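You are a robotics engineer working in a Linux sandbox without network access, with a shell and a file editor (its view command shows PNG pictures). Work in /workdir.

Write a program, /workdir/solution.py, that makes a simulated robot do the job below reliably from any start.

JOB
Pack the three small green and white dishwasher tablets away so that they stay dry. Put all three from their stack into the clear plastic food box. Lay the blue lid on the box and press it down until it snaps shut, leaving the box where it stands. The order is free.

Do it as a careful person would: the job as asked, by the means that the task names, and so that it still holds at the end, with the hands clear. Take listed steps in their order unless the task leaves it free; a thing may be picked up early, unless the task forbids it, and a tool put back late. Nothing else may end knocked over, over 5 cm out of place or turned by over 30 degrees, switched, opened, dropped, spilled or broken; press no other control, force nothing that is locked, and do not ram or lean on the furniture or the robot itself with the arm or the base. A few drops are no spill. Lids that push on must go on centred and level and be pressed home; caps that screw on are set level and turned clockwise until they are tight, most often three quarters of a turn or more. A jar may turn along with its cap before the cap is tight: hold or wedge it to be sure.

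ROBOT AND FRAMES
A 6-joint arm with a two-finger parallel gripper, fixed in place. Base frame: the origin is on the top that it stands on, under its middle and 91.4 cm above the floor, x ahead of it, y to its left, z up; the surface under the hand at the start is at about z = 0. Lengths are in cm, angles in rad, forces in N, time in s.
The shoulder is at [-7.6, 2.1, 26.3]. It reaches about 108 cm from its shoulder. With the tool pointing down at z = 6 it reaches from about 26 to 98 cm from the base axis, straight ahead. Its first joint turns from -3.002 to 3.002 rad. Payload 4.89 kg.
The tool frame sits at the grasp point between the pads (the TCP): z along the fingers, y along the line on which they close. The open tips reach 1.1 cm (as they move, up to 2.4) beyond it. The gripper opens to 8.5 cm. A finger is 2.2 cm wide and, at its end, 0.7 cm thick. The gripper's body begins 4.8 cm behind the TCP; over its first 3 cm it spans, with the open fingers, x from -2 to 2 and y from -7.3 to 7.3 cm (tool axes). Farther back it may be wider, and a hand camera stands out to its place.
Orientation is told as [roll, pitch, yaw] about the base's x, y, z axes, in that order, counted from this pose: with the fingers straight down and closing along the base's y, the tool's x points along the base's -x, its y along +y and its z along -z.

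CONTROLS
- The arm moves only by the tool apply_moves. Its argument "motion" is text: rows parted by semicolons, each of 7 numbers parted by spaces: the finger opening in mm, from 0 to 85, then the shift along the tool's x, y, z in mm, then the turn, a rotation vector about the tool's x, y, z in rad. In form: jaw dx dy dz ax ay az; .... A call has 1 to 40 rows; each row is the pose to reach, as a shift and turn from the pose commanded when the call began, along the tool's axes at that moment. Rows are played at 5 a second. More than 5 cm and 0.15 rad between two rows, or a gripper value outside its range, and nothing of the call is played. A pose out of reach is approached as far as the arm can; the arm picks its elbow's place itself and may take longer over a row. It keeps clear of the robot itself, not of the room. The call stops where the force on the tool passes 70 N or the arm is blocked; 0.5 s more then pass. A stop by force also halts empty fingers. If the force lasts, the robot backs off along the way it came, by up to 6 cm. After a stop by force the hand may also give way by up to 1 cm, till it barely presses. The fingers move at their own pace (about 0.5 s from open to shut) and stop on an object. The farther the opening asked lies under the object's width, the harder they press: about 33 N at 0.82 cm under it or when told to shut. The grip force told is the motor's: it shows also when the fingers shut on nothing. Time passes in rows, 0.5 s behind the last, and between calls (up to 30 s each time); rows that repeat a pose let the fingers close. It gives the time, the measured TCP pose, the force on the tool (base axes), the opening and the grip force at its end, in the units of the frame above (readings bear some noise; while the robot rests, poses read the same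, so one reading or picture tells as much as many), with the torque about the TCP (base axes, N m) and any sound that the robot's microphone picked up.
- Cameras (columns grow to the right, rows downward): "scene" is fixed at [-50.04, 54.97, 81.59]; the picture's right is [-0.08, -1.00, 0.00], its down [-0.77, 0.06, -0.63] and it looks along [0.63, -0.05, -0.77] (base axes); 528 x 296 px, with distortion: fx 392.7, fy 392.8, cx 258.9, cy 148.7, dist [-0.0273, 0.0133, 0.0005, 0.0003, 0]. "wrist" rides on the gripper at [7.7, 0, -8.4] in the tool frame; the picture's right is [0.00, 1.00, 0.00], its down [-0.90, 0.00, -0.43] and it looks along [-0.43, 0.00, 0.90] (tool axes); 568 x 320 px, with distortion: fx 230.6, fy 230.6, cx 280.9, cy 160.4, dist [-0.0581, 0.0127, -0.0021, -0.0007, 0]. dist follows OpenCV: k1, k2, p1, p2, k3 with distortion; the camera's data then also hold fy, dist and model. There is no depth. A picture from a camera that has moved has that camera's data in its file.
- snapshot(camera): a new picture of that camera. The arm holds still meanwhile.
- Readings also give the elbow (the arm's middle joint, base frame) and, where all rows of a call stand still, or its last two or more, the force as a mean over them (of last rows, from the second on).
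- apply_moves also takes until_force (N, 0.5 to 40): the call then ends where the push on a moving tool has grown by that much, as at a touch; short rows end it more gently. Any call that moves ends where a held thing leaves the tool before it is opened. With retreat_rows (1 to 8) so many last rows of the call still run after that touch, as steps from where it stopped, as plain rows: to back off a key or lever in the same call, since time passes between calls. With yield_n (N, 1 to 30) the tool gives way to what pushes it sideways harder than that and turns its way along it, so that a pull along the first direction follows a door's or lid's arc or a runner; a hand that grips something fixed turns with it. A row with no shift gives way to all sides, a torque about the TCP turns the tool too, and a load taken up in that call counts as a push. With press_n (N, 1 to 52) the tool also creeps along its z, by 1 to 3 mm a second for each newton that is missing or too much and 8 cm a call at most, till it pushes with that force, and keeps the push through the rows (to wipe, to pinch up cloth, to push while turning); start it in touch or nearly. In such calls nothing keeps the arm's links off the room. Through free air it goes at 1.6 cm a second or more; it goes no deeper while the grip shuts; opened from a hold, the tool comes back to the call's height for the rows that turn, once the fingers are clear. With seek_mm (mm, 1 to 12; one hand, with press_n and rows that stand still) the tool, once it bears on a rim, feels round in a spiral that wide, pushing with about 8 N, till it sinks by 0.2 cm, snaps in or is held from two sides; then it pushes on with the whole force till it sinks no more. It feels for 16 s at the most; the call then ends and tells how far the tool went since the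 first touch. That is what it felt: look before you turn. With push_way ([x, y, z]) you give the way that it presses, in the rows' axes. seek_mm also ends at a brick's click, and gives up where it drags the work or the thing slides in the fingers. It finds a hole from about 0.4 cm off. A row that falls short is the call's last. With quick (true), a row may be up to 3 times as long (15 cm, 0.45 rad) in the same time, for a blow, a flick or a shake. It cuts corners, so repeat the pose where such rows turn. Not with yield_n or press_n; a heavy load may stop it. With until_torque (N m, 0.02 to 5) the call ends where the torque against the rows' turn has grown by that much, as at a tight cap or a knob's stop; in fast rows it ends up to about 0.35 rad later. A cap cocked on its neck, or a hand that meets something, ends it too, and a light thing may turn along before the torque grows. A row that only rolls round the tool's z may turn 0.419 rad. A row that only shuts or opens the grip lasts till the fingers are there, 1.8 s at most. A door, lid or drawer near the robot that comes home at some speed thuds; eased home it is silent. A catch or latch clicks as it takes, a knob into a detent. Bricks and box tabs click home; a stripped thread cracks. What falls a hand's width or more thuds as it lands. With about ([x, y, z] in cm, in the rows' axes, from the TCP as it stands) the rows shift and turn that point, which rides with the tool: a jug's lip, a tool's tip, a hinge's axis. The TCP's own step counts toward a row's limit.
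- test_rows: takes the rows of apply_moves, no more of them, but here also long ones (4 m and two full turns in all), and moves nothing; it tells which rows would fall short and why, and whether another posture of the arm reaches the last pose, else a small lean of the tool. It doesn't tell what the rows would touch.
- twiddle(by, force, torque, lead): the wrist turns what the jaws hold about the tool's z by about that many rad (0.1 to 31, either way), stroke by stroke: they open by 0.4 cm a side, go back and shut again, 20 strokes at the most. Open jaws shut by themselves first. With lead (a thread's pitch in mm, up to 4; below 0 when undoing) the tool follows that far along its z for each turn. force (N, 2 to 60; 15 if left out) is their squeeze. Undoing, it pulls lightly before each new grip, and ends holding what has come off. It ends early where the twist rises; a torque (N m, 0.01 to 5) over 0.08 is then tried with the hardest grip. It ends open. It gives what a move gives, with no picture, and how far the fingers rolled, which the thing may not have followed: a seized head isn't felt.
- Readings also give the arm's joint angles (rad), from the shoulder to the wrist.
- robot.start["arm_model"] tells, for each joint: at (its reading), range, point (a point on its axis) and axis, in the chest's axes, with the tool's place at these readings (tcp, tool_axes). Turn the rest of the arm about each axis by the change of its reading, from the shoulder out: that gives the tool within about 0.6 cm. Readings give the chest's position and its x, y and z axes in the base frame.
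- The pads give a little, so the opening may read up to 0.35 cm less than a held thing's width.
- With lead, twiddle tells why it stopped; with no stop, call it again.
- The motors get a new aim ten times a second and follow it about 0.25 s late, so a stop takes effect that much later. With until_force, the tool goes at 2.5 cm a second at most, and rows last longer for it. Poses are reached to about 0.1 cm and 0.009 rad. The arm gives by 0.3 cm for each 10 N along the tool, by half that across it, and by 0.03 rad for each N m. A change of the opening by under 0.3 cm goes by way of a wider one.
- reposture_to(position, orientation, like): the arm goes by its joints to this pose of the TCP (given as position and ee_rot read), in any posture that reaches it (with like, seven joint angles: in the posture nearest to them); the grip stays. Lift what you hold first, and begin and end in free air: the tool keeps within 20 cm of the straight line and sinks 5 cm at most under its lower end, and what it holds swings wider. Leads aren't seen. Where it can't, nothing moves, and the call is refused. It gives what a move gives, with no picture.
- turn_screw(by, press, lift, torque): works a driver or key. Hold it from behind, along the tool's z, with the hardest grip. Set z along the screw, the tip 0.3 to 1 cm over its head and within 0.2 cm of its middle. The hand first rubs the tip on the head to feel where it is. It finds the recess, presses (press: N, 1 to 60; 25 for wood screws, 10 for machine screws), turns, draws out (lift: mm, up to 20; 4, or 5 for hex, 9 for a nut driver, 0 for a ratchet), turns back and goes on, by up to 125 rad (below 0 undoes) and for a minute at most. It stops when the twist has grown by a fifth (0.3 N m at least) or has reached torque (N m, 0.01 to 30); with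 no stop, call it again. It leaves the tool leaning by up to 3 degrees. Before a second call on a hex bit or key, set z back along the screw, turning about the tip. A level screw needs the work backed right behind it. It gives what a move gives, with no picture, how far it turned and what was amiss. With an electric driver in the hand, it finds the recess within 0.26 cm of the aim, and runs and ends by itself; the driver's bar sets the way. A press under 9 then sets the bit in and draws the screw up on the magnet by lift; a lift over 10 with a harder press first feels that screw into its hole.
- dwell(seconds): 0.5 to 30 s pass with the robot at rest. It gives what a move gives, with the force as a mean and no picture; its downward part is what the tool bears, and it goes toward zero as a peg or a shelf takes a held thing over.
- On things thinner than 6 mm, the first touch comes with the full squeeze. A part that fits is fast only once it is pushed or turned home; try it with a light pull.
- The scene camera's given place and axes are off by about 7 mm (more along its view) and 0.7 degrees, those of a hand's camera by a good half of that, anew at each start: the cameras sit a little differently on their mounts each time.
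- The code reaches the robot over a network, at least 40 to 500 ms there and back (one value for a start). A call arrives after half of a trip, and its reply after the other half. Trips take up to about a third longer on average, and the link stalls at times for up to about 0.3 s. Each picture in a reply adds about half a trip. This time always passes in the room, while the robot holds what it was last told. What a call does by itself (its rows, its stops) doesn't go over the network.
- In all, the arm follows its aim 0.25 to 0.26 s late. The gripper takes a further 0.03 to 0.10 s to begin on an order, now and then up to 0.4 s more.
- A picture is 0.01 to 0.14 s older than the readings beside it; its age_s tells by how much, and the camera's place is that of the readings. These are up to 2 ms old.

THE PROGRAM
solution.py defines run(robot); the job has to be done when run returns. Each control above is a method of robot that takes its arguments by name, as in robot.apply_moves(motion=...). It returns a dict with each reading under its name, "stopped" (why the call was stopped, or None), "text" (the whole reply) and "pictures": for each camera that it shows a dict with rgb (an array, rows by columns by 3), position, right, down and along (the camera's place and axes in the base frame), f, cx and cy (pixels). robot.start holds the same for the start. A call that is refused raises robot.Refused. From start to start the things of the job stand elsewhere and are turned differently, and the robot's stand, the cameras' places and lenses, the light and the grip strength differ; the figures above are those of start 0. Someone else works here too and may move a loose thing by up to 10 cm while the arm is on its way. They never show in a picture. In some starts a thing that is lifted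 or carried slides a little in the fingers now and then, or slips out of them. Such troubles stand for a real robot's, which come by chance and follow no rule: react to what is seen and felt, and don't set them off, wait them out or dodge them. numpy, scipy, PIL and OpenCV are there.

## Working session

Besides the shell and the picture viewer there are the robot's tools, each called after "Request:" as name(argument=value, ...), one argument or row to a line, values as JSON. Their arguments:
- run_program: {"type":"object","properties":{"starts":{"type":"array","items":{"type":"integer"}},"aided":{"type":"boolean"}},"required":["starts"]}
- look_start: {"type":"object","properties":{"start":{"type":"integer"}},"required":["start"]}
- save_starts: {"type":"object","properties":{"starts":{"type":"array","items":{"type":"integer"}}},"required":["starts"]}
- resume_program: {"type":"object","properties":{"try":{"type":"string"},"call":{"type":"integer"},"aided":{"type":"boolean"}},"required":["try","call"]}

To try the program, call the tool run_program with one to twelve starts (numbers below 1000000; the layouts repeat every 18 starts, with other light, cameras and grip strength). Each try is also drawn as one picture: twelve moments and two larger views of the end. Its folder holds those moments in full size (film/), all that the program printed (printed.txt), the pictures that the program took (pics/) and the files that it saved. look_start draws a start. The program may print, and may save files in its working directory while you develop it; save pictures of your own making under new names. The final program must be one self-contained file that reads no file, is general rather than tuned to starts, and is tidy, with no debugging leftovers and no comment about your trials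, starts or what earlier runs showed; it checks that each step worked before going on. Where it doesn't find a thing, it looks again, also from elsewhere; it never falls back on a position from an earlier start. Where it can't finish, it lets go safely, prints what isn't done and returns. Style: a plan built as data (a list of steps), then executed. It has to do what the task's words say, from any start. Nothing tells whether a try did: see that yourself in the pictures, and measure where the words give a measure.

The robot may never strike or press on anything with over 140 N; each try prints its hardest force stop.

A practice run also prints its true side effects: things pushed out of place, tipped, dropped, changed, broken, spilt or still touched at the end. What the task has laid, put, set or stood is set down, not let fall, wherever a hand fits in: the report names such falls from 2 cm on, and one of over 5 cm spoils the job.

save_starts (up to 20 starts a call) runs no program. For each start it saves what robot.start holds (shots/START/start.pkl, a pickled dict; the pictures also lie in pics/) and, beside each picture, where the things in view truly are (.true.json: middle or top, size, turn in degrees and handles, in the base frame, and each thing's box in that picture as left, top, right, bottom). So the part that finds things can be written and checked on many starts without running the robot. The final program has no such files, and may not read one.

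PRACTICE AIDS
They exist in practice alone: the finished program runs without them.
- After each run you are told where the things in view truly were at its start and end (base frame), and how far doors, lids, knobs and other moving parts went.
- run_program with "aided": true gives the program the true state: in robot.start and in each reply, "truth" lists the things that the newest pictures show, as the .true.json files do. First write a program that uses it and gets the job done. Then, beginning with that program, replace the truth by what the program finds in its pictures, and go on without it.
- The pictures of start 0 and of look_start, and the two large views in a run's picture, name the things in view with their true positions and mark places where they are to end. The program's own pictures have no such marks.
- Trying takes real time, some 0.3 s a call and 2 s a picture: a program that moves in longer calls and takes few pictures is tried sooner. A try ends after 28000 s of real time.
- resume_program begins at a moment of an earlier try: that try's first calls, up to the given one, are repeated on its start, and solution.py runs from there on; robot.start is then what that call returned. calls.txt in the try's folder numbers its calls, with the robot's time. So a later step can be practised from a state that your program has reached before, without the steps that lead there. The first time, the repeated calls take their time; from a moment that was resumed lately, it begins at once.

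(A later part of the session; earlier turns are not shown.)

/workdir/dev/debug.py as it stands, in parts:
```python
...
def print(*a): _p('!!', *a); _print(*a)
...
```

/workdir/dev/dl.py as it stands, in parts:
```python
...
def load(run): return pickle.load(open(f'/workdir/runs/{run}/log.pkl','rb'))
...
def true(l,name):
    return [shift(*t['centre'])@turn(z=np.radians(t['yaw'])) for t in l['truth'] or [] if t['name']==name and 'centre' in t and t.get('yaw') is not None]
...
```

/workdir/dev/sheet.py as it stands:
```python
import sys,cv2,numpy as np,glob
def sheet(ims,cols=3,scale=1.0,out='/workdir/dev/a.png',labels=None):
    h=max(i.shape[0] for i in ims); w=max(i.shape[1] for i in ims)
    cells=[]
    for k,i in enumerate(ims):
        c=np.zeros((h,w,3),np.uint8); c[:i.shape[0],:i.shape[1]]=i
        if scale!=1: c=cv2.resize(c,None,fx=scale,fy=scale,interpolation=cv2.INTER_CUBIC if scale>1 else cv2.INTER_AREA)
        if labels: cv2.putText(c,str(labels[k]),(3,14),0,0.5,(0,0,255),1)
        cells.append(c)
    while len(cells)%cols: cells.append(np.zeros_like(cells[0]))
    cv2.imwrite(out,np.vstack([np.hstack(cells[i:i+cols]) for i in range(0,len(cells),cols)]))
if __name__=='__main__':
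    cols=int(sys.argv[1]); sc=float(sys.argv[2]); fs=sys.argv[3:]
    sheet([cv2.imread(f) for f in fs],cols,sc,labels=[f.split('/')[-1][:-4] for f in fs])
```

```bash
cd /workdir; cat dev/part1.py
```

```text
"""Pack three dishwasher tablets into the clear food box and snap its lid shut.

Things are found by fitting their outlines to the pictures. The lid is wider than the gripper, so
it is pinched by its raised rim. It has only a millimetre of play on the box, so it is hooked on
aslant, first over one end and then over one side, which lines box and lid up with each other.

Lengths are in cm and angles in rad. A pose is a 4 x 4 matrix, in the base frame unless told.
"""
from dataclasses import dataclass
from functools import partial
from itertools import chain, combinations, product
from typing import Callable

import cv2
import numpy as np
from numpy.linalg import inv, norm
from scipy.spatial.transform import Rotation

# ------------------------------------------------------------------------------------ geometry


def shift(x=0.0, y=0.0, z=0.0):
    pose = np.eye(4)
    pose[:3, 3] = x, y, z
    return pose


def turn(x=0.0, y=0.0, z=0.0):
    """The pose turned by this rotation vector."""
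    pose = np.eye(4)
    pose[:3, :3] = cv2.Rodrigues(np.array([x, y, z], float))[0]
    return pose


def from_vector(vector):
    return shift(*vector[:3]) @ turn(*vector[3:])


def to_vector(pose):
    return np.r_[pose[:3, 3], Rotation.from_matrix(pose[:3, :3]).as_rotvec()]


def transform(pose, points):
    return np.asarray(points, float) @ pose[:3, :3].T + pose[:3, 3]


def place_of(pose):
    return pose[:3, 3]


def yaw_of(pose):
    """The heading of the pose's y axis, counted from the base's y axis."""
    return np.arctan2(-pose[0, 1], pose[1, 1])


def tilt_of(pose):
    return np.arccos(min(1.0, abs(pose[2, 2])))


def at_height(pose, z):
    return shift(z=z - pose[2, 3]) @ pose


def levelled(pose, z):
    return shift(pose[0, 3], pose[1, 3], z) @ turn(z=yaw_of(pose))


def apart(a, b):
    """The distance between two poses, seen from above."""
    return norm(a[:2, 3] - b[:2, 3])


def wrap(angle, period=2 * np.pi):
    return (angle + period / 2) % period - period / 2


def facing_like(pose, other):
    """Of the two equal poses of an oblong thing, the one that faces more like the other pose."""
    return pose if pose[:3, 0] @ other[:3, 0] >= 0 else pose @ turn(z=np.pi)


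def block(xs, ys, zs):
    return np.array(list(product(xs, ys, zs)), float)


def ring(half_length, half_width, radius, z):
    """Points round a level rectangle with rounded corners."""
    angle = (np.linspace(0, 1, 9) + np.arange(4)[:, None]).ravel() * np.pi / 2
    side = np.repeat([[1, 1], [-1, 1], [-1, -1], [1, -1]], 9, axis=0)
    xy = side * [half_length - radius, half_width - radius] + radius * np.c_[np.cos(angle), np.sin(angle)]
    return np.c_[xy, np.full(len(xy), z)]


def gap_to(points, pose, half_length, half_width):
    """How far the points lie outside a rectangle, seen from above; negative inside it."""
    over = abs(transform(inv(pose), points)[..., :2]) - [half_length, half_width]
    return norm(np.maximum(over, 0), axis=-1) + np.minimum(over.max(axis=-1), 0)


# ---------------------------------------------------------------------------------- the things

TABLETS = 3
TABLET_SIZE = (3.6, 2.6, 1.6)
TOPPLED_SIZES = [TABLET_SIZE, (3.6, 1.6, 2.6), (2.6, 1.6, 3.6)]
TABLET_GREEN = np.vstack([ring(1.77, 1.27, 0.33, 0.62), ring(1.79, 1.29, 0.35, 0.25)])

# The box's frame lies on the counter under its middle, with x along its length.
BOX_HALF = (8.1, 4.5)
BOX_HEIGHT = 6.1
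BOX_FLOOR = 0.4
BOX_OUTSIDE = np.vstack([ring(8.07, 4.48, 2.55, 5.95), ring(8.07, 4.48, 2.55, 5.35), ring(6.8, 3.25, 1.8, 0.1)])
BOX_BOTTOM = ring(6.76, 3.18, 1.8, 0.1)

# The lid's frame lies in the middle of its underside, which rests on the box's rim when shut.
LID_HALF = (8.5, 4.9)
LID_INSIDE_HALF = (8.2, 4.6)
LID_SKIRT = 0.9
LID_TABS = 1.9
LID_PANEL = 0.41
LID_RIM_WIDTH = 1.2
LID_OUTSIDE = np.vstack([ring(8.46 - inset, 4.85 - inset, 2.95 - inset, z) for inset, z in
                         [(0, -0.9), (0, 0.52), (0.08, 0.65), (0.25, 0.73), (0.5, 0.77)]])


@dataclass
class Tablet:
    """A tablet's middle, with z up, and its size along that pose's axes."""
    pose: np.ndarray
    size: tuple = TABLET_SIZE

    @property
    def foot(self):
        return self.pose[2, 3] - self.size[2] / 2

    @property
    def corners(self):
        return block(*[(-s / 2, s / 2) for s in self.size])

    def rest_on_pile(self):
        """Evens out the measured height if the tablet lies on the counter or on other tablets."""
        layer = max(0, round(self.foot / TABLET_SIZE[2])) * TABLET_SIZE[2]
        if self.foot < 0 or abs(self.foot - layer) < 0.55:
            self.pose = at_height(self.pose, layer + self.size[2] / 2)


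# --------------------------------------------------------------------------------- the gripper

DOWN = np.diag([-1.0, 1.0, -1.0, 1.0])
CAMERA_OFFSET = 7.7
CAMERA_BODY = block((3, 10), (-3, 3), (-11, -6.5))


def tip_reach(opening):
    """How far the finger tips stand out beyond the TCP."""
    return np.interp(opening, [0, 1.5, 4, 6, 8.5], [2.39, 2.43, 2.26, 1.9, 1.09])


def hand_parts(opening):
    """The gripper as convex parts, each given by its corners in the tool's frame."""
    tip, pad = tip_reach(opening), opening / 2
    waist = block((-1.2, 1.2), (pad, pad + 1.6), [tip - 3.3])
    knuckle = block((-1.9, 1.9), (pad, pad + 3.3), [tip - 4.9])
    finger = np.vstack([block((-1.1, 1.1), (pad, pad + 1.1), [tip]), waist])
    links = np.vstack([knuckle, block((-2, 2), (0.5, 7.3), [-6.5])])
    side = [finger, np.vstack([waist, knuckle]), links]
    return side + [part * [1, -1, 1] for part in side] + [block((-2.8, 2.8), (-4, 4), (-7, -6.5))]


def room(points, obstacles):
    """The least distance from the points to upright blocks: (pose, half length, half width, top)."""
    return min((np.maximum(gap_to(points, pose, length, width), points[:, 2] - top).min()
                for pose, length, width, top in obstacles), default=np.inf)


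def hand_points(opening):
    """Points all over the gripper and its camera, in the tool's frame."""
    pairs = [pair for part in hand_parts(opening) + [CAMERA_BODY] for pair in combinations(part, 2)]
    return np.vstack([np.linspace(a, b, 6) for a, b in pairs])


# ---------------------------------------------------------------------------------- perception


class View:
    """A picture with its camera, its colour measures and the part of it that nothing hides."""

    def __init__(self, picture, mount=np.eye(4), hidden=()):
        self.nominal = shift(*picture["position"])
        axes = np.array([picture[key] for key in ("right", "down", "along")], float).T
        self.nominal[:3, :3] = Rotation.from_matrix(axes).as_matrix()
        self.camera = self.nominal @ mount
        self.matrix = np.array([[picture["f"], 0, picture["cx"]],
                                [0, picture.get("fy", picture["f"]), picture["cy"]], [0, 0, 1]], float)
        self.dist = np.array(picture.get("dist", np.zeros(5)), float)
        rgb = cv2.GaussianBlur(np.asarray(picture["rgb"], np.float32), (0, 0), 0.6)
        red, green, blue = cv2.split(rgb)
        self.blueness = blue - red
        self.greenness = green - red
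        self.paleness = blue / (red + 5)
        self.is_blue = (blue > 1.25 * red + 6) & (blue > 1.12 * green)
        self.is_green = (green > 1.13 * red + 4) & (green > 1.06 * blue) & (green < 1.75 * blue)
        self.brightness = green
        blocked = np.ones(red.shape, bool)
        blocked[2:-2, 2:-2] = False
        for points in hidden:
            blocked |= self.cover(points, margin=4)
        self.clear = ~blocked

    def rays(self, points, camera=None):
        local = transform(inv(self.camera if camera is None else camera), points)
        return local[:, :2] / np.maximum(local[:, 2:], 0.5)

    def project(self, points, camera=None):
        x, y = np.clip(self.rays(points, camera), -3, 3).T
        k1, k2, p1, p2, k3 = self.dist
        r2 = np.minimum(x * x + y * y, 2.5)
        gain = 1 + r2 * (k1 + r2 * (k2 + r2 * k3))
        bent = np.c_[x * gain + 2 * p1 * x * y + p2 * (r2 + 2 * x * x),
                     y * gain + p1 * (r2 + 2 * y * y) + 2 * p2 * x * y]
        return bent * np.diag(self.matrix)[:2] + self.matrix[:2, 2]

    def on_plane(self, pixels, z):
        """Where the pixels' rays meet the level plane at this height."""
        flat = cv2.undistortPoints(np.asarray(pixels, float).reshape(-1, 1, 2), self.matrix, self.dist)[:, 0]
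        way = np.c_[flat, np.ones(len(flat))] @ self.camera[:3, :3].T
        return place_of(self.camera) + way * (z - self.camera[2, 3]) / np.minimum(way[:, 2:], -0.05)

    def cover(self, points, margin=0):
        """The pixels that a convex body covers."""
        mask = np.zeros(self.blueness.shape, np.uint8)
        hull = cv2.convexHull(np.round(self.project(points)).astype(np.int32))
        cv2.fillConvexPoly(mask, hull, 1)
        if margin:
            cv2.polylines(mask, [hull], True, 1, 2 * margin)
        return mask > 0

    def share(self, mask, points):
        """The share of a convex body's unhidden pixels that lies in the mask."""
        covered = self.cover(points) & self.clear
        return mask[covered].mean() if covered.any() else 0.0

    @staticmethod
    def sample(image, pixels):
        xy = np.asarray(pixels, np.float32).reshape(len(pixels), -1, 2)
        values = cv2.remap(np.asarray(image, np.float32), xy, None, cv2.INTER_LINEAR)
        return values.reshape(np.shape(pixels)[:-1])


@dataclass
class Edges:
    """Points of a thing's outline, in its own frame, and the picture's edges that match them."""
    view: View
    points: np.ndarray
    pixels: np.ndarray
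    normals: np.ndarray
    visible: int
    total: int

    def misfit(self, pose, camera=None):
        return np.sum((self.view.project(transform(pose, self.points), camera) - self.pixels) * self.normals, axis=1)


@dataclass
class Fit:
    pose: np.ndarray
    match: float
    seen: float


def trace(view, pose, body, image, least_step, reach, wanted=None):
    """Search along a convex body's outline for the edges at which the image falls outwards."""
    rays = view.rays(transform(pose, body))
    hull = cv2.convexHull(rays.astype(np.float32), returnPoints=False)[:, 0]
    hull = np.r_[hull, hull[0]]
    length = np.r_[0, np.cumsum(norm(np.diff(rays[hull], axis=0), axis=1))]
    count = int(np.clip(length[-1] * view.matrix[0, 0] / 3, 24, 240))
    spots = np.linspace(0, length[-1], count, endpoint=False)
    points = np.column_stack([np.interp(spots, length, column) for column in body[hull].T])
    pixels = view.project(transform(pose, points))
    along = np.roll(pixels, -1, axis=0) - np.roll(pixels, 1, axis=0)
    along /= norm(along, axis=1, keepdims=True) + 1e-9
    normals = along[:, ::-1] * [1, -1]
    normals *= np.sign(np.sum(normals * (pixels - pixels.mean(axis=0))))

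    offsets = np.arange(-reach - 1, reach + 1.01, 0.5)
    lines = pixels[:, None] + offsets[:, None] * normals[:, None]
    profile = np.mean([view.sample(image, lines + k * along[:, None]) for k in (-1, 0, 1)], axis=0)
    clear = view.sample(view.clear, lines) > 0.99
    fall = (profile[:, :-4] - profile[:, 4:]) * (clear[:, :-4] & clear[:, 4:])
    offsets = offsets[2:-2]
    best = np.clip(np.argmax(fall * np.exp(-0.5 * (offsets / reach) ** 2), axis=1), 1, len(offsets) - 2)
    before, peak, after = (fall[np.arange(count), best + k] for k in (-1, 0, 1))
    fine = np.clip((before - after) / np.minimum(2 * (before - 2 * peak + after), -1e-6), -1, 1)
    found = pixels + (offsets[best] + fine / 2)[:, None] * normals

    used = np.ones(count, bool) if wanted is None else wanted(points)
    visible = used & clear[:, clear.shape[1] // 2]
    good = visible & (peak > least_step)
    return Edges(view, points[good], found[good], normals[good], visible.sum(), used.sum())


def solve(misfit, start, spread, softness):
    """Robust least squares for parameters that are expected to be zero, within their spread."""
    values = np.array(start, float)
    for _ in range(3):
        error = misfit(values)
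        slope = np.column_stack([(misfit(values + step) - error) / 1e-4 for step in 1e-4 * np.eye(len(values))])
        weighted = slope.T / (1 + (error / softness) ** 2) / softness ** 2
        values -= np.linalg.solve(weighted @ slope + np.diag(spread ** -2.0), weighted @ error + values / spread ** 2)
    return values


def fit(tracer, view, start, spread, reaches):
    """Move a thing from its start pose until its outline lies on the picture's edges."""
    change = np.zeros(6)
    for reach in reaches:
        edges = tracer(view, start @ from_vector(change), reach)
        if sum(len(e.points) for e in edges) < 8:
            return Fit(start, 0.0, 0.0)
        change = solve(lambda v: np.concatenate([e.misfit(start @ from_vector(v)) for e in edges]),
                       change, np.array(spread, float), max(0.6, reach / 3))
    pose = start @ from_vector(change)
    edges = tracer(view, pose, 3)
    visible = sum(e.visible for e in edges)
    matched = sum(np.sum(abs(e.misfit(pose)) < 1.1) for e in edges)
    return Fit(pose, matched / max(visible, 1), visible / max(sum(e.total for e in edges), 1))


STANDING = (3, 3, 1e-4, 1e-4, 1e-4, 0.5)
LEVEL = (3, 3, 2, 1e-4, 1e-4, 0.5)
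LOOSE = (3, 3, 3, 0.15, 0.15, 0.5)


def lid_edges(view, pose, reach):
    def beside_tabs(points):
        return abs(points[:, 1]) > 2.8
    return [trace(view, pose, LID_OUTSIDE, view.blueness, 14, reach, beside_tabs)]


def box_edges(view, pose, reach):
    paleness = np.minimum(view.paleness, 1.1)
    return [trace(view, pose, BOX_OUTSIDE, paleness, 0.015, reach),
            trace(view, pose, BOX_BOTTOM, -paleness, 0.012, reach)]


def green_edges(view, pose, reach):
    """The brighter surroundings bleed into the green, so its edges are taken a little further out."""
    edges = trace(view, pose, TABLET_GREEN, view.greenness, 8, reach)
    edges.pixels += 0.33 * edges.normals
    return [edges]


def blobs(mask, least_area):
    """The outer borders of the mask's patches."""
    borders, _ = cv2.findContours(mask.astype(np.uint8), cv2.RETR_EXTERNAL, cv2.CHAIN_APPROX_NONE)
    return [border[:, 0] for border in borders if cv2.contourArea(border) >= least_area]


def rectangle(view, border, z):
    """The smallest rectangle round a patch taken to lie at this height: pose, length, width."""
    (x, y), (a, b), degrees = cv2.minAreaRect(view.on_plane(border, z)[:, :2].astype(np.float32))
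    return shift(x, y, z) @ turn(z=np.radians(degrees if a >= b else degrees + 90)), max(a, b), min(a, b)


def find_lid(view):
    """The lid's pose, whether it lies flat or leans on something, or None."""
    fits = []
    for border, z in product(blobs(view.is_blue & view.clear, 300), (LID_TABS, BOX_HEIGHT)):
        start, length, width = rectangle(view, border, z)
        if not (11 < length < 23 and 6 < width < 15):
            continue
        flat = fit(lid_edges, view, start, LEVEL, (14, 8, 4, 2))
        for found in (flat, fit(lid_edges, view, flat.pose, LOOSE, (14, 8, 5, 3, 2, 2))):
            blue = view.share(view.is_blue, transform(found.pose, LID_OUTSIDE))
            if found.match > 0.7 and found.seen > 0.55 and blue > 0.75 and -1 < found.pose[2, 3] < 11:
                fits.append((found.match + 0.03 * (found is flat), found.pose))
    return max(fits, key=lambda entry: entry[0])[1] if fits else None


def lid_leads(view):
    """Where the lid seems to stand on the counter, judged from afar or from a part of it."""
    patches = [rectangle(view, border, LID_TABS) for border in blobs(view.is_blue & view.clear, 150)]
    fits = [fit(lid_edges, view, start, STANDING, (8, 5, 3, 2))
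            for start, length, width in patches if 8 < length < 24 and 7 < width < 15]
    return [found.pose for found in fits if found.match > 0.85 and found.seen > 0.4]


def refit_box(view, start, least_seen=0.5):
    """The box's pose if it stands close to this one, or None."""
    found = fit(box_edges, view, start, STANDING, (8, 5, 3, 2))
    return found.pose if found.match > 0.55 and found.seen > least_seen else None


def box_candidates(view, around, cell=0.3, span=45):
    """Poses at which a plan view of the picture shows the box's pale rim and its darker bottom."""
    steps = np.arange(-span, span, cell)
    x, y = np.meshgrid(around[0] + steps, around[1] + steps)
    usable = view.clear & ~cv2.dilate(view.is_blue.astype(np.uint8), np.ones((7, 7), np.uint8)).astype(bool)
    layers = []
    for outline, sign, step in ((BOX_OUTSIDE[:36], -1.0, 0.05), (BOX_BOTTOM, 1.0, 0.03)):
        pixels = view.project(np.c_[x.ravel(), y.ravel(), np.full(x.size, outline[0, 2])]).reshape(*x.shape, 2)
        plan = cv2.GaussianBlur(view.sample(view.paleness, pixels), (0, 0), 1.0)
        valid = cv2.erode((view.sample(usable, pixels) > 0.99).astype(np.uint8), np.ones((5, 5), np.uint8))
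        rise_y, rise_x = np.gradient(3 * plan)
        scale = sign * valid / np.maximum(np.hypot(rise_x, rise_y), step)
        layers.append((outline, np.float32(rise_x * scale), np.float32(rise_y * scale)))
    yaws = np.radians(np.arange(0, 180, 4))
    half = int(11 / cell)
    scores = np.zeros((len(yaws), *x.shape), np.float32)
    for (k, yaw), (outline, rise_x, rise_y) in product(enumerate(yaws), layers):
        inside = np.zeros((2 * half + 1,) * 2, np.uint8)
        corners = (transform(turn(z=yaw), outline)[:, :2] / cell + half) * 16
        cv2.fillConvexPoly(inside, np.round(corners).astype(np.int32), 255, cv2.LINE_AA, 4)
        out_y, out_x = np.gradient(-np.float32(inside))
        total = np.hypot(out_x, out_y).sum()
        scores[k] += (cv2.filter2D(rise_x, -1, out_x) + cv2.filter2D(rise_y, -1, out_y)) / total
    best = scores.max(axis=0)
    for _ in range(4):
        spot = np.unravel_index(np.argmax(best), best.shape)
        yield shift(x[spot], y[spot]) @ turn(z=yaws[np.argmax(scores[:, spot[0], spot[1]])])
        best[np.hypot(x - x[spot], y - y[spot]) < 3] = -np.inf


def find_box(view, least_seen=0.5):
    """The pose of the open box, or None."""
    middle = view.on_plane([view.matrix[:2, 2] * [1, 0.8]], 0)[0]
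    fits = [fit(box_edges, view, start, STANDING, (4, 3, 2)) for start in box_candidates(view, middle)]
    fits = [found for found in fits if found.match > 0.55 and found.seen > least_seen
            and view.share(view.is_blue, transform(found.pose, BOX_OUTSIDE)) < 0.3]
    return max(fits, key=lambda found: found.match).pose if fits else None


def find_upright_tablets(view):
    """The tablets that show their green top."""
    tablets = []
    faces = cv2.morphologyEx((view.is_green & view.clear).astype(np.uint8), cv2.MORPH_OPEN, np.ones((5, 5), np.uint8))
    for border in blobs(faces, 50):
        fits = []
        for z in (0.8, 2.4, 4.0):
            start, length, width = rectangle(view, border, z + 0.5)
            if 2.4 < length < 5.6 and 1.6 < width < 4.6:
                for quarter in (0, 1)[:1 + (length < 1.2 * width)]:
                    fits.append(fit(green_edges, view, start @ shift(z=-0.5) @ turn(z=quarter * np.pi / 2),
                                    LEVEL, (6, 4, 2, 2)))
        fits = [found for found in fits if found.match > 0.7 and found.seen > 0.6 and -1.5 < found.pose[2, 3] < 6.5]
        if fits:
            tablets.append(Tablet(max(fits, key=lambda found: found.match).pose))
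    return tablets


def find_toppled_tablets(view, upright):
    """The tablets that lie on a side or with their white face up."""
    taken = np.zeros_like(view.clear)
    for tablet in upright:
        column = np.vstack([transform(at_height(tablet.pose, z), tablet.corners) for z in (0.8, tablet.pose[2, 3])])
        taken |= view.cover(column, margin=2)
    free = view.clear & ~taken & ~view.is_blue
    tablets = []
    counter = np.percentile(view.paleness[view.clear], 10)
    for paler in (1.45, 1.65, 1.85):
        body = ((view.paleness > paler * counter) | view.is_green) & free
        for border in blobs(cv2.morphologyEx(body.astype(np.uint8), cv2.MORPH_OPEN, np.ones((3, 3), np.uint8)), 60):
            found = toppled_tablet(view, border)
            if found and all(apart(found.pose, other.pose) > 1.5 for other in tablets):
                tablets.append(found)
    return tablets


def toppled_tablet(view, border):
    """The toppled tablet that explains this pale or green patch, or None."""
    start, length, width = rectangle(view, border, 1.4)
    if not (2.2 < length < 6.5 and 1.2 < width < 5):
        return None
    fits = []
    for size, quarter in product(TOPPLED_SIZES, range(4)):
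        half = np.array(size) / 2
        body = np.vstack([ring(half[0], half[1], 0.3, z) for z in (0.1 - half[2], half[2] - 0.1)])

        def edges(view, pose, reach):
            return [trace(view, pose, body, np.minimum(view.paleness, 0.95), 0.04, reach)]
        found = fit(edges, view, at_height(start, half[2] + 0.15) @ turn(z=quarter * np.pi / 4),
                    (3, 3, 0.1, 1e-4, 1e-4, 0.5), (7, 4, 2))
        green = view.share(view.is_green, transform(found.pose, body))
        if found.match > 0.75 and found.seen > 0.7 and (0.15 < green < 0.85 or size == TABLET_SIZE and green < 0.4):
            fits.append((found.match, Tablet(found.pose, size)))
    return max(fits, key=lambda entry: entry[0])[1] if fits else None


def calibrate(views, lid):
    """The hand camera's error on its mount, from views of the lid standing on the counter.

    Gives the mount's correction, the lid's pose and the worst view's median misfit in pixels.
    """
    def poses(values):
        return lid @ from_vector(values[:6]), from_vector(values[6:])

    def misfits(values):
        pose, mount = poses(values)
        return [e.misfit(pose, e.view.nominal @ mount) for e in edges]
    spread = np.r_[STANDING, [0.2] * 3, [0.003] * 3]
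    values = np.zeros(12)
    for reach in (24, 12, 6, 3, 2):
        pose, mount = poses(values)
        for view in views:
            view.camera = view.nominal @ mount
        edges = [lid_edges(view, pose, reach)[0] for view in views]
        values = solve(lambda v: np.concatenate(misfits(v)), values, spread, max(0.6, reach / 3))
    pose, mount = poses(values)
    return mount, pose, max(np.median(abs(error)) if len(error) > 20 else np.inf for error in misfits(values))
```

```bash
cd /workdir; cat dev/debug.py; cat dev/tr.sh; cat dev/x1.py; cat dev/dl.py; ls runs | tail -30; cat dev/shots/4/pics/*wrist*.true.json 2>/dev/null | head -60 || ls dev/shots/4
```

```text
# ---- development only
import pickle, sys
_LOG = []
def _f(p): return None if p is None else '(%.2f %.2f %.2f y%.1f t%.1f)' % (*p[:3, 3], np.degrees(wrap(yaw_of(p), np.pi)), np.degrees(tilt_of(p)))
def _tr(r): return ' | '.join('%s %s %s t%s' % (t['name'][:4], t['centre'], t.get('yaw'), t.get('tilt')) for t in r.get('truth') or [] if 'centre' in t and t['name'] in ('lid', 'food box', 'dishwasher tablet') and t.get('yaw') is not None)
_out = []
def _p(*a): _out.append(' '.join(str(x) for x in a))
class _Robot:
    def __init__(s, robot): s.r = robot; s.start = robot.start; s.Refused = robot.Refused; s.n = 0; s.pics = 0
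    def apply_moves(s, **k):
        r = s.r.apply_moves(**k); s.n += 1; s.last = r
        fr = sys._getframe(1); names = []
        while fr and len(names) < 5: names.append(fr.f_code.co_name); fr = fr.f_back
        extra = [x for x in r if 'reach' in x or x == 'heard']
        _p(s.n, 't%.0f' % r['t'], '<'.join(names[1:4]), k['motion'].count(';') + 1, 'rows', k.get('until_force', ''), r['position'], r['ee_rot'], r['wrist_force'], r['gripper_width'], r['gripper_force'], (r['stopped'] or '')[:60], [(x, r[x]) for x in extra] or '')
        return r
    def snapshot(s, **k):
        r = s.r.snapshot(**k); s.n += 1
        job = _JOB[0]
        _LOG.append(dict(n=s.n, cam=k['camera'], pic=r['pictures'][k['camera']], pose=job.arm.pose, jaw=job.arm.width, mount=job.mount, truth=r.get('truth'), load=job.arm.load and (job.arm.load.name, job.arm.load.pose.copy())))
        _p(s.n, 'PIC', len(_LOG) - 1, k['camera'], _tr(r))
        return r
_JOB = []
def _wrap(name, show):
    inner = getattr(Job, name)
    def outer(self, *a):
        r = inner(self, *a); _p('    ', name, show(self, r)); return r
    setattr(Job, name, outer)
_wrap('see_lid', lambda j, r: _f(r))
_wrap('see_box', lambda j, r: _f(r))
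_wrap('see_tablet', lambda j, r: [_f(t.pose) + str(t.size) for t in j.loose])
_wrap('check_box', lambda j, r: [_f(t.pose) for t in j.packed])
_wrap('free_slot', lambda j, r: r)
_wrap('measure_held_lid', lambda j, r: (np.round(to_vector(DOWN @ j.arm.load.pose), 3).tolist(), _f(j.arm.pose @ j.arm.load.pose)))
_wrap('line_up_camera', lambda j, r: np.round(to_vector(j.mount) * [1, 1, 1, 57, 57, 57], 2))
_init = Job.__init__
def _new_init(self, robot): _init(self, robot); _JOB[:] = [self]
Job.__init__ = _new_init
_run = run
_print = print
def print(*a): _p('!!', *a); _print(*a)
def run(robot):
    _LOG.clear(); _out.clear()
    try: _run(_Robot(robot))
    finally:
        pickle.dump(_LOG, open('log.pkl', 'wb')); open('trace.txt', 'w').write('\n'.join(_out) + '\n')
#!/bin/sh
# tr.sh run from to : compact trace
awk -v a=$2 -v b=$3 '{ if ($1 ~ /^[0-9]+$/) n=$1; if (n>=a && n<=b) print }' /workdir/runs/$1/trace.txt | sed 's/stopped in row/STOP/; s/: the force on the tool changed by as m.*uch//; s/<carry_out//; s/, / /g; s/rows/r/' | cut -c1-${4:-200}


def _exp(robot):
    job = Job(robot); arm = job.arm
    job.box = shift(2.3, 62.2) @ turn(z=np.radians(-30)); job.lid = shift(4, 83, 1.9) @ turn(z=np.pi / 2)
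    job.mount = pickle.load(open('/workdir/runs/012_start4/log.pkl', 'rb'))[-1]['mount'] if False else np.eye(4)
    job.line_up_camera()
    for trial in range(3):
        job.lift_lid = lambda: None
        try:
            job.pick_up_lid()
            job.look()
            arm.move(shift(z=1.0) @ arm.aim, step=1)
            for k in range(4):
                job.look(); arm.move(arm.aim)
            arm.move(shift(z=3.0) @ arm.aim, step=1)
            for k in range(4):
                job.look(); arm.move(arm.aim)
            arm.move(shift(z=4.0) @ arm.aim, step=1)
            for k in range(4):
                job.look(); arm.move(arm.aim)
            job.put_back()
        except Trouble as t:
            print(t)
            try: arm.rise(14)
            except Trouble: arm.rise(14)
_run = _exp
import sys,pickle,time,glob; sys.path.insert(0,'/workdir/dev')
import importlib.util, types
src=open('/workdir/dev/part1.py').read()+open('/workdir/dev/part2.py').read()
exec(compile(src,'sol','exec'))
from sheet import sheet
def f(p): return None if p is None else '(%.2f %.2f %.2f y%.1f t%.1f)' % (*p[:3, 3], np.degrees(wrap(yaw_of(p), np.pi)), np.degrees(tilt_of(p)))
def load(run): return pickle.load(open(f'/workdir/runs/{run}/log.pkl','rb'))
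def mk(l,hide=True):
    if l['cam']=='scene': return View(l['pic'])
    hidden=[transform(l['pose'],q) for q in hand_parts(l['jaw'])]
    if l['load'] and hide:
        n,p=l['load']
        hidden.append(transform(l['pose']@p,LID_OUTSIDE if n=='lid' else 1.3*Tablet(p).corners))
    return View(l['pic'],l['mount'],hidden)
def img(l,v=None):
    im=np.array(l['pic']['rgb'])[:,:,::-1].copy()
    if v is not None:
        c,_=cv2.findContours((~v.clear).astype(np.uint8),cv2.RETR_LIST,cv2.CHAIN_APPROX_NONE); cv2.drawContours(im,c,-1,(0,255,255),1)
    return im
def true(l,name):
    return [shift(*t['centre'])@turn(z=np.radians(t['yaw'])) for t in l['truth'] or [] if t['name']==name and 'centre' in t and t.get('yaw') is not None]
if __name__=='__main__':
    L=load(sys.argv[1]); ids=[int(a) for a in sys.argv[2:]]
    sheet([img(L[i],mk(L[i])) for i in ids],min(3,len(ids)),labels=ids)
002_start0
003_start0
004_start0
005_start0
006_start0
007_start0
008_start0
009_start1
009_start2
009_start3
009_start7
010_start0
011_start0
012_start1
012_start2
012_start3
012_start4
012_start5
012_start6
013_start4
014_start4
```

```bash
cd /workdir; ls shots dev/shots 2>/dev/null | head; find . -name "*.true.json" | head -3; f=$(find . -name "*scene*.true.json" | head -1); python3 -c "
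import json,sys
for t in json.load(open('$f')) if isinstance(json.load(open('$f')),list) else json.load(open('$f')).get('things',[]):
    print(t)
"; cat runs/012_start4/printed.txt | head -30; ls runs/012_start4 runs/012_start4/pics | head -40
```

```text
shots:
0
1
10
11
12
13
14
15
16
./shots/3/pics/000_wrist.true.json
./shots/3/pics/000_scene.true.json
./shots/8/pics/000_wrist.true.json
{'name': 'dishwasher tablet', 'centre': [4.0, 40.0, 4.0], 'size': [3.6, 2.6, 1.6], 'yaw': -90.0, 'tilt': 0, 'foot_top_z': [3.2, 4.8], 'box': [311, 196, 325, 205]}
{'name': 'food box', 'top': [2.0, 62.0, 0.4], 'size': [13.0, 5.8], 'yaw': -11.0}
{'name': 'dishwasher tablet', 'centre': [4.0, 40.0, 2.4], 'size': [3.6, 2.6, 1.6], 'yaw': -90.0, 'tilt': 0, 'foot_top_z': [1.6, 3.2], 'box': [311, 201, 324, 209]}
{'name': 'dishwasher tablet', 'centre': [4.0, 40.0, 0.8], 'size': [3.6, 2.6, 1.6], 'yaw': -90.0, 'tilt': 0, 'foot_top_z': [0.0, 1.6], 'box': [311, 206, 323, 213]}
{'name': 'food box', 'centre': [2.0, 62.0, 3.0], 'size': [16.2, 9.0, 6.1], 'yaw': -11.0, 'tilt': 0, 'foot_top_z': [0.0, 6.1], 'box': [226, 186, 262, 237]}
{'name': 'teacup', 'centre': [31.5, 38.5, 3.1], 'size': [11.2, 8.6, 6.2], 'yaw': 160.0, 'tilt': 0, 'foot_top_z': [0.0, 6.2], 'handles': [[26.6, 40.3, 4.0]], 'box': [293, 138, 318, 162]}
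{'name': 'mug', 'centre': [32.5, 25.0, 4.8], 'size': [11.6, 7.8, 9.5], 'yaw': 110.0, 'tilt': 0, 'foot_top_z': [0.0, 9.5], 'handles': [[30.7, 30.0, 5.6]], 'box': [328, 129, 358, 161]}
{'name': 'dish brush', 'centre': [19.5, 27.0, 2.0], 'size': [25.0, 5.0, 3.9], 'yaw': -87.0, 'tilt': 0, 'foot_top_z': [0.0, 3.9], 'handles': [[19.1, 33.5, 1.3]], 'box': [308, 165, 379, 182]}
{'name': 'kettle lid', 'centre': [55.1, 63.5, 21.5], 'handles': [[55.0, 65.1, 23.8]], 'moves': 'turns', 'axis': [1.0, 0.0, 0.0], 'pivot': [55.0, 57.6, 21.5], 'now': -0.0, 'shut_open': [0.0, 82.0], 'box': [219, 76, 248, 89]}
{'name': 'kettle switch', 'centre': [45.3, 58.3, 3.8], 'handles': [[44.9, 58.0, 4.2]], 'moves': 'turns', 'axis': [0.5, -0.87, 0.0], 'pivot': [48.7, 60.2, 3.8], 'now': 0.0, 'shut_open': [0.0, 14.0], 'box': [241, 131, 252, 138]}
{'name': 'dinner plate', 'centre': [29.5, 58.5, 1.3], 'size': [25.0, 24.6, 2.5], 'yaw': -90.0, 'tilt': 0, 'foot_top_z': [0.0, 2.5], 'box': [214, 142, 285, 182]}
{'name': 'sponge', 'centre': [31.5, 10.0, 1.6], 'corners': [[36.1, 7.1, 0.3], [32.4, 15.3, 0.3], [26.9, 12.9, 0.3], [30.6, 4.7, 2.9]], 'top_z': 3.2, 'box': [365, 143, 396, 164]}
{'name': 'sheet of paper', 'centre': [55.0, 28.8, 0.0], 'corners': [[67.2, 41.5, 0.0], [45.7, 43.8, 0.0], [42.8, 16.1, 0.1], [64.3, 13.8, 0.1]], 'top_z': 0.1, 'own_corners': [[42.8, 16.1, 0.1], [64.3, 13.8, 0.1], [67.2, 41.5, 0.0], [45.7, 43.8, 0.0]], 'lies_open': 1.0, 'box': [282, 116, 349, 141]}
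While trying to put tablet 3 of 3 into the box: the fingers closed to 1.9 cm, not on the tablet.
While trying to lay the lid on the box: the lid is no longer in the fingers.
While trying to lay the lid on the box: the arm was stopped in row 2: the held thing left the tool; the commanded pose is now the measured one.
While trying to lay the lid on the box: the lid is no longer in the fingers.
While trying to lay the lid on the box: the lid is no longer in the fingers.
While trying to lay the lid on the box: the lid is no longer in the fingers.
While trying to lay the lid on the box: the arm was stopped in row 1: the held thing left the tool; the commanded pose is now the measured one.
While trying to lay the lid on the box: the lid is no longer in the fingers.
While trying to lay the lid on the box: the fingers closed to 0.0 cm, not on the lid.
Not done: lay the lid on the box; press the lid until it snaps shut
runs/012_start4:
calls.txt
film
film.png
log.pkl
pics
printed.txt
solution.py
trace.txt

runs/012_start4/pics:
000_scene.json
000_scene.png
000_wrist.json
000_wrist.png
001_scene.json
001_scene.png
003_wrist.json
003_wrist.png
005_wrist.json
005_wrist.png
008_wrist.json
008_wrist.png
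012_wrist.json
012_wrist.png
014_wrist.json
014_wrist.png
016_wrist.json
016_wrist.png
019_wrist.json
019_wrist.png
022_wrist.json
022_wrist.png
025_wrist.json
025_wrist.png
032_wrist.json
032_wrist.png
041_wrist.json
041_wrist.png
045_wrist.json
```

```bash
cd /workdir; dev/tr.sh 012_start4 84 400 170 | grep -v "settle\|see_box\|see_lid" | head -120
```

```text
84 t145 move<travel<locate 8 r  [-0.29 82.92 10.11] [-0.002 0.002 1.56] [-0.7 0.5 0.5] 2.56 0.1  
85 PIC 22 wrist dish [6.2 60.0 1.2] -121.0 t0 | dish [-1.7 64.6 1.2] -119.0 t0 | dish [2.3 62.3 1.2] -121.0 t0 | food [2.3 62.2 3.0] -30.0 t0 | lid [4.0 83.0 1.8] -90.0 t
86 t146 move<pick_up_lid<lay_lid 2 r  [-0.21 82.98 10.07] [-0.002 0.002 1.56] [0.3 0.5 0.4] 2.56 0.1  
87 t149 move<pick_up_lid<lay_lid 13 r 3 [-0.13 83.01 4.96] [-0.002 0.002 1.56] [-0.4 -0.6 0.2] 2.56 0.1  
89 t151 move<pick_up_lid<lay_lid 2 r  [-0.23 82.97 4.76] [-0.002 0.002 1.569] [0.1 0.0 0.4] 2.56 0.1  
90 t152 grasp<pick_up_lid<lay_lid 4 r  [-0.23 82.97 4.75] [-0.002 0.002 1.569] [-0.7 0.9 -0.6] 1.21 21.2  
91 t155 move<lift_lid<pick_up_lid 10 r  [-0.21 82.88 12.88] [-0.002 0.002 1.569] [-0.2 -0.2 0.5] 0.0 17.3  
!! While trying to lay the lid on the box: the lid is no longer in the fingers.
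92 t156 move<rise<recover 5 r  [-0.2 82.94 13.05] [-0.002 0.0 1.569] [-0.3 0.7 1.8] 0.0 17.0 STOP 2: the held thing left the tool; the commande 
!! While trying to lay the lid on the box: the arm was STOP 2: the held thing left the tool; the commanded pose is now the measured one.
93 t157 move<rise<recover 5 r  [-0.31 82.78 19.78] [-0.002 0.002 1.569] [-0.3 0.0 0.2] 0.0 17.1  
94 t159 set_opening<pick_up_lid<lay_lid 3 r  [-0.31 82.78 19.77] [-0.002 0.002 1.569] [-0.5 -0.1 -0.1] 2.61 0.1  
95 t162 move<travel<locate 13 r  [2.75 82.87 21.8] [0.0 0.0 0.021] [0.4 1.6 0.1] 2.61 0.0  
96 PIC 23 wrist dish [6.2 60.0 1.2] -121.0 t0 | dish [-1.7 64.6 1.2] -119.0 t0 | dish [2.3 62.3 1.2] -121.0 t0 | food [2.3 62.2 3.0] -30.0 t0 | lid [2.1 82.3 1.8] -95.0 t
97 t165 move<travel<locate 14 r  [6.4 81.88 10.11] [0.002 0.0 1.478] [-0.2 -0.1 0.2] 2.61 0.1  
98 PIC 24 wrist dish [6.2 60.0 1.2] -121.0 t0 | dish [-1.7 64.6 1.2] -119.0 t0 | dish [2.3 62.3 1.2] -121.0 t0 | food [2.3 62.2 3.0] -30.0 t0 | lid [2.1 82.3 1.8] -95.0 t
99 t167 move<travel<locate 6 r  [-2.12 82.56 10.04] [0.002 0.0 1.477] [-0.1 -0.2 -1.2] 2.61 0.0  
100 PIC 25 wrist dish [6.2 60.0 1.2] -121.0 t0 | dish [-1.7 64.6 1.2] -119.0 t0 | dish [2.3 62.3 1.2] -121.0 t0 | food [2.3 62.2 3.0] -30.0 t0 | lid [2.1 82.3 1.8] -95.0 
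101 t168 move<pick_up_lid<lay_lid 2 r  [-2.12 82.56 10.06] [0.002 0.0 1.477] [0.5 0.0 -1.4] 2.61 0.0  
102 t172 move<pick_up_lid<lay_lid 13 r 3 [-2.19 82.63 4.86] [0.002 0.0 1.477] [0.2 0.7 0.2] 2.61 0.1  
106 t175 move<pick_up_lid<lay_lid 2 r  [-2.13 82.79 4.73] [0.002 0.0 1.477] [0.5 -0.6 -1.2] 2.61 0.1  
109 t178 grasp<pick_up_lid<lay_lid 4 r  [-2.16 82.66 4.74] [0.001 0.0 1.478] [0.0 -0.1 0.2] 1.22 20.9  
110 t181 move<lift_lid<pick_up_lid 10 r  [-2.12 82.68 12.94] [0.002 0.0 1.477] [-0.7 0.7 -0.4] 1.22 20.6  
111 t183 move<travel<locate 10 r  [3.4 69.85 12.95] [-0.006 -0.003 2.367] [0.3 0.2 0.0] 0.02 16.9 STOP 9: the held thing left the tool; the commande 
!! While trying to lay the lid on the box: the lid is no longer in the fingers.
112 t184 move<rise<recover 5 r  [3.45 69.82 19.92] [-0.004 -0.003 2.363] [-0.7 -0.2 -0.2] 0.02 16.6  
113 t186 set_opening<pick_up_lid<lay_lid 3 r  [3.45 69.82 19.91] [-0.004 -0.003 2.363] [0.5 -1.5 0.3] 2.61 0.1  
114 t188 move<travel<locate 8 r  [3.47 82.17 21.78] [0.004 -0.002 -3.096] [-0.2 -0.2 0.1] 2.61 0.1  
115 PIC 26 wrist dish [6.2 60.0 1.2] -121.0 t0 | dish [-1.7 64.6 1.2] -119.0 t0 | dish [2.3 62.3 1.2] -121.0 t0 | food [2.3 62.2 3.0] -30.0 t0 | lid [7.5 73.5 1.8] -48.0 
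116 t193 move<travel<locate 22 r  [8.44 78.1 14.63] [-0.005 0.0 0.408] [-0.2 0.2 0.3] 2.61 0.1  
117 t196 move<travel<locate 12 r  [10.78 76.21 10.1] [-0.003 -0.002 -0.85] [-0.7 0.1 -0.1] 2.61 0.2  
118 PIC 27 wrist dish [6.2 60.0 1.2] -121.0 t0 | dish [-1.7 64.6 1.2] -119.0 t0 | dish [2.3 62.3 1.2] -121.0 t0 | food [2.3 62.2 3.0] -30.0 t0 | lid [7.5 73.5 1.8] -48.0 
119 t201 move<travel<locate 22 r  [10.82 76.25 11.44] [0.002 0.005 1.794] [-0.5 0.2 1.6] 2.61 0.0  
120 t203 move<travel<locate 6 r  [10.8 76.28 10.08] [0.002 0.005 2.295] [0.2 -0.6 -0.6] 2.61 0.0  
121 PIC 28 wrist dish [6.2 60.0 1.2] -121.0 t0 | dish [-1.7 64.6 1.2] -119.0 t0 | dish [2.3 62.3 1.2] -121.0 t0 | food [2.3 62.2 3.0] -30.0 t0 | lid [7.5 73.5 1.8] -48.0 
122 t204 move<pick_up_lid<lay_lid 2 r  [10.84 76.39 10.11] [0.002 0.005 2.295] [-0.2 -0.4 -0.4] 2.61 0.1  
123 t207 move<pick_up_lid<lay_lid 13 r 3 [10.75 76.3 4.92] [0.002 0.005 2.295] [0.4 0.1 -0.1] 2.61 0.0  
127 t211 move<pick_up_lid<lay_lid 2 r  [10.81 76.47 4.86] [0.002 -0.003 2.304] [-0.6 0.2 -0.4] 2.61 0.1  
131 t214 grasp<pick_up_lid<lay_lid 4 r  [10.76 76.41 4.75] [0.002 -0.005 2.304] [-0.2 -0.4 0.1] 1.19 20.9  
132 t216 move<lift_lid<pick_up_lid 10 r  [10.76 76.4 9.8] [0.0 -0.005 2.304] [0.4 -0.4 0.4] 0.0 16.9 STOP 7: the held thing left the tool; the commande 
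!! While trying to lay the lid on the box: the lid is no longer in the fingers.
133 t218 move<rise<recover 7 r  [10.73 76.42 20.17] [0.002 -0.003 2.304] [0.3 0.1 0.2] 0.0 16.9  
134 t220 set_opening<pick_up_lid<lay_lid 3 r  [10.73 76.42 20.16] [0.002 -0.003 2.304] [-0.6 -0.2 0.3] 2.6 0.0  
135 t222 move<travel<locate 8 r  [8.81 73.5 22.01] [0.0 0.0 3.119] [-0.4 0.1 -0.4] 2.6 0.1  
136 PIC 29 wrist dish [6.2 60.0 1.2] -121.0 t0 | dish [-1.7 64.6 1.2] -119.0 t0 | dish [2.3 62.3 1.2] -121.0 t0 | food [2.3 62.2 3.0] -30.0 t0 | lid [7.6 73.6 1.8] -48.0 
137 t224 move<travel<locate 9 r  [10.68 76.41 10.25] [0.001 -0.002 2.29] [0.1 0.4 0.3] 2.6 0.0  
138 PIC 30 wrist dish [6.2 60.0 1.2] -121.0 t0 | dish [-1.7 64.6 1.2] -119.0 t0 | dish [2.3 62.3 1.2] -121.0 t0 | food [2.3 62.2 3.0] -30.0 t0 | lid [7.6 73.6 1.8] -48.0 
139 t226 move<pick_up_lid<lay_lid 2 r  [10.8 76.49 10.25] [0.001 -0.002 2.29] [-0.6 0.1 0.0] 2.6 0.1  
140 t229 move<pick_up_lid<lay_lid 13 r 3 [10.9 76.53 4.95] [0.001 -0.002 2.29] [1.0 0.0 -0.2] 2.6 0.1  
143 t231 move<pick_up_lid<lay_lid 2 r  [10.79 76.52 4.72] [0.001 -0.002 2.29] [0.6 -0.1 0.0] 2.6 0.0  
145 t234 grasp<pick_up_lid<lay_lid 4 r  [10.94 76.52 4.77] [0.002 0.007 2.29] [-0.1 0.3 1.0] 1.2 20.6  
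146 t236 move<lift_lid<pick_up_lid 10 r  [10.94 76.44 12.93] [0.003 0.007 2.29] [0.7 -0.2 0.0] 0.02 16.9  
!! While trying to lay the lid on the box: the lid is no longer in the fingers.
147 t237 move<rise<recover 5 r  [10.95 76.44 13.01] [0.002 0.007 2.29] [-0.5 -0.9 0.8] 0.02 17.2 STOP 1: the held thing left the tool; the commande 
!! While trying to lay the lid on the box: the arm was STOP 1: the held thing left the tool; the commanded pose is now the measured one.
148 t238 move<rise<recover 5 r  [11.05 76.4 19.9] [0.002 0.007 2.29] [-0.2 -0.7 0.0] 0.02 16.8  
149 t240 set_opening<pick_up_lid<lay_lid 3 r  [11.05 76.4 19.89] [0.003 0.007 2.29] [-0.1 -0.6 -0.1] 2.59 0.1  
150 t242 move<travel<locate 8 r  [8.94 73.68 21.89] [0.003 0.0 3.119] [0.1 -0.2 -0.4] 2.59 0.1  
151 PIC 31 wrist dish [6.2 60.0 1.2] -121.0 t0 | dish [-1.7 64.6 1.2] -119.0 t0 | dish [2.3 62.3 1.2] -121.0 t0 | food [2.3 62.2 3.0] -30.0 t0 | lid [8.9 75.4 1.8] -55.0 
152 t245 move<travel<locate 10 r  [5.28 72.96 10.07] [0.002 0.0 2.166] [0.0 0.9 0.3] 2.59 0.1  
153 PIC 32 wrist dish [6.2 60.0 1.2] -121.0 t0 | dish [-1.7 64.6 1.2] -119.0 t0 | dish [2.3 62.3 1.2] -121.0 t0 | food [2.3 62.2 3.0] -30.0 t0 | lid [8.9 75.4 1.8] -55.0 
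154 t246 move<pick_up_lid<lay_lid 2 r  [5.33 72.88 10.1] [0.002 0.0 2.166] [0.1 -0.4 0.3] 2.59 0.1  
155 t249 move<pick_up_lid<lay_lid 13 r 3 [5.43 72.99 4.87] [0.002 0.0 2.166] [0.0 -0.3 -1.2] 2.59 0.0  
157 t251 move<pick_up_lid<lay_lid 2 r  [5.36 72.89 4.85] [0.002 0.0 2.166] [0.3 0.2 -0.3] 2.59 0.1  
161 t255 grasp<pick_up_lid<lay_lid 4 r  [5.43 72.93 4.72] [-0.007 0.0 2.166] [-0.2 0.6 0.2] 1.19 20.7  
162 t257 move<lift_lid<pick_up_lid 10 r  [5.34 73.0 12.91] [-0.007 0.0 2.166] [0.5 0.2 0.2] 1.19 21.2  
163 t259 move<travel<locate 5 r  [4.95 67.75 12.99] [-0.009 0.002 2.503] [0.0 0.3 -0.6] 0.0 17.4 STOP 5: the held thing left the tool; the commande 
!! While trying to lay the lid on the box: the lid is no longer in the fingers.
164 t260 move<rise<recover 5 r  [4.89 67.71 20.04] [-0.009 0.002 2.501] [-0.3 -1.2 1.1] 0.0 16.7  
165 t262 set_opening<pick_up_lid<lay_lid 3 r  [4.88 67.71 20.03] [-0.007 0.002 2.501] [-0.1 0.0 0.9] 2.63 0.1  
166 t264 move<travel<locate 6 r  [10.3 75.35 21.97] [-0.002 0.002 3.103] [0.0 -1.0 -0.1] 2.63 0.0  
167 PIC 33 wrist dish [6.2 60.0 1.2] -121.0 t0 | dish [-1.7 64.6 1.2] -119.0 t0 | dish [2.3 62.3 1.2] -121.0 t0 | food [2.3 62.2 3.0] -30.0 t0 | lid [5.5 69.0 4.1] -28.0 
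168 t266 move<travel<locate 8 r  [8.55 73.63 10.15] [0.216 -0.059 2.641] [0.2 0.0 0.5] 2.63 0.0  
169 PIC 34 wrist dish [6.2 60.0 1.2] -121.0 t0 | dish [-1.7 64.6 1.2] -119.0 t0 | dish [2.3 62.3 1.2] -121.0 t0 | food [2.3 62.2 3.0] -30.0 t0 | lid [5.5 69.0 4.1] -28.0 
170 t268 move<travel<locate 6 r  [5.96 70.69 12.56] [0.689 0.01 2.657] [-0.2 -0.8 0.4] 2.63 0.0  
171 PIC 35 wrist dish [6.2 60.0 1.2] -121.0 t0 | dish [-1.7 64.6 1.2] -119.0 t0 | dish [2.3 62.3 1.2] -121.0 t0 | food [2.3 62.2 3.0] -30.0 t0 | lid [5.5 69.0 4.1] -28.0 
172 t273 move<travel<locate 22 r  [7.13 71.9 11.8] [0.19 0.002 0.349] [0.0 -0.3 0.7] 2.63 0.0  
173 t276 move<travel<locate 10 r  [7.56 72.33 10.69] [0.0 -0.002 -0.484] [-0.6 0.8 0.6] 2.63 0.2  
174 PIC 36 wrist dish [6.2 60.0 1.2] -121.0 t0 | dish [-1.7 64.6 1.2] -119.0 t0 | dish [2.3 62.3 1.2] -121.0 t0 | food [2.3 62.2 3.0] -30.0 t0 | lid [5.5 69.0 4.1] -28.0 
175 t277 move<pick_up_lid<lay_lid 3 r  [7.47 73.2 10.24] [-0.157 -0.005 -0.49] [0.4 0.3 -0.3] 2.63 0.0  
176 t280 move<pick_up_lid<lay_lid 14 r 3 [7.14 72.55 4.91] [-0.157 -0.005 -0.49] [-0.5 -0.3 0.3] 2.63 0.1  
177 t281 move<pick_up_lid<lay_lid 2 r  [7.06 72.49 4.62] [-0.157 -0.005 -0.49] [0.5 0.1 -0.3] 2.63 0.0  
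181 t285 grasp<pick_up_lid<lay_lid 4 r  [7.13 72.56 4.61] [-0.157 -0.005 -0.491] [0.3 -0.1 -0.2] 0.0 17.1  
182 t287 set_opening<grasp<pick_up_lid 3 r  [7.13 72.56 4.61] [-0.157 -0.005 -0.491] [0.0 -0.6 0.0] 0.98 0.2  
!! While trying to lay the lid on the box: the fingers closed to 0.0 cm not on the lid.
183 t290 move<rise<withdraw 12 r  [7.2 72.6 25.11] [-0.155 -0.005 -0.491] [0.8 0.2 -0.2] 0.98 0.0  
!! Not done: lay the lid on the box; press the lid until it snaps shut
```

```bash
cd /workdir; for s in 1 2 3 4 5 6; do echo start $s $(grep "grasp<pick_up_lid" runs/012_start$s/trace.txt | awk '{print $(NF-1), $NF}' | tr '\n' ';'); done; grep -n "lid" -A0 shots/4/pics/000_scene.true.json | head; python3 - <<'E'
import json
for t in json.load(open('/workdir/shots/4/pics/000_scene.true.json')):
    if t['name']=='lid': print(t)
E
cd dev; python3 dl.py 012_start4 1 2 3 4 22 33
```

```text
start 1 1.18 30.1;
start 2 1.21 27.7;1.22 27.3;
start 3 1.18 32.5;
start 4 1.21 21.2;1.22 20.9;1.19 20.9;1.2 20.6;1.19 20.7;0.0 17.1;0.98 0.2;
start 5 1.2 19.8;
start 6 1.19 29.7;Traceback (most recent call last):
  File "<stdin>", line 3, in <module>
TypeError: string indices must be integers, not 'str'
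```

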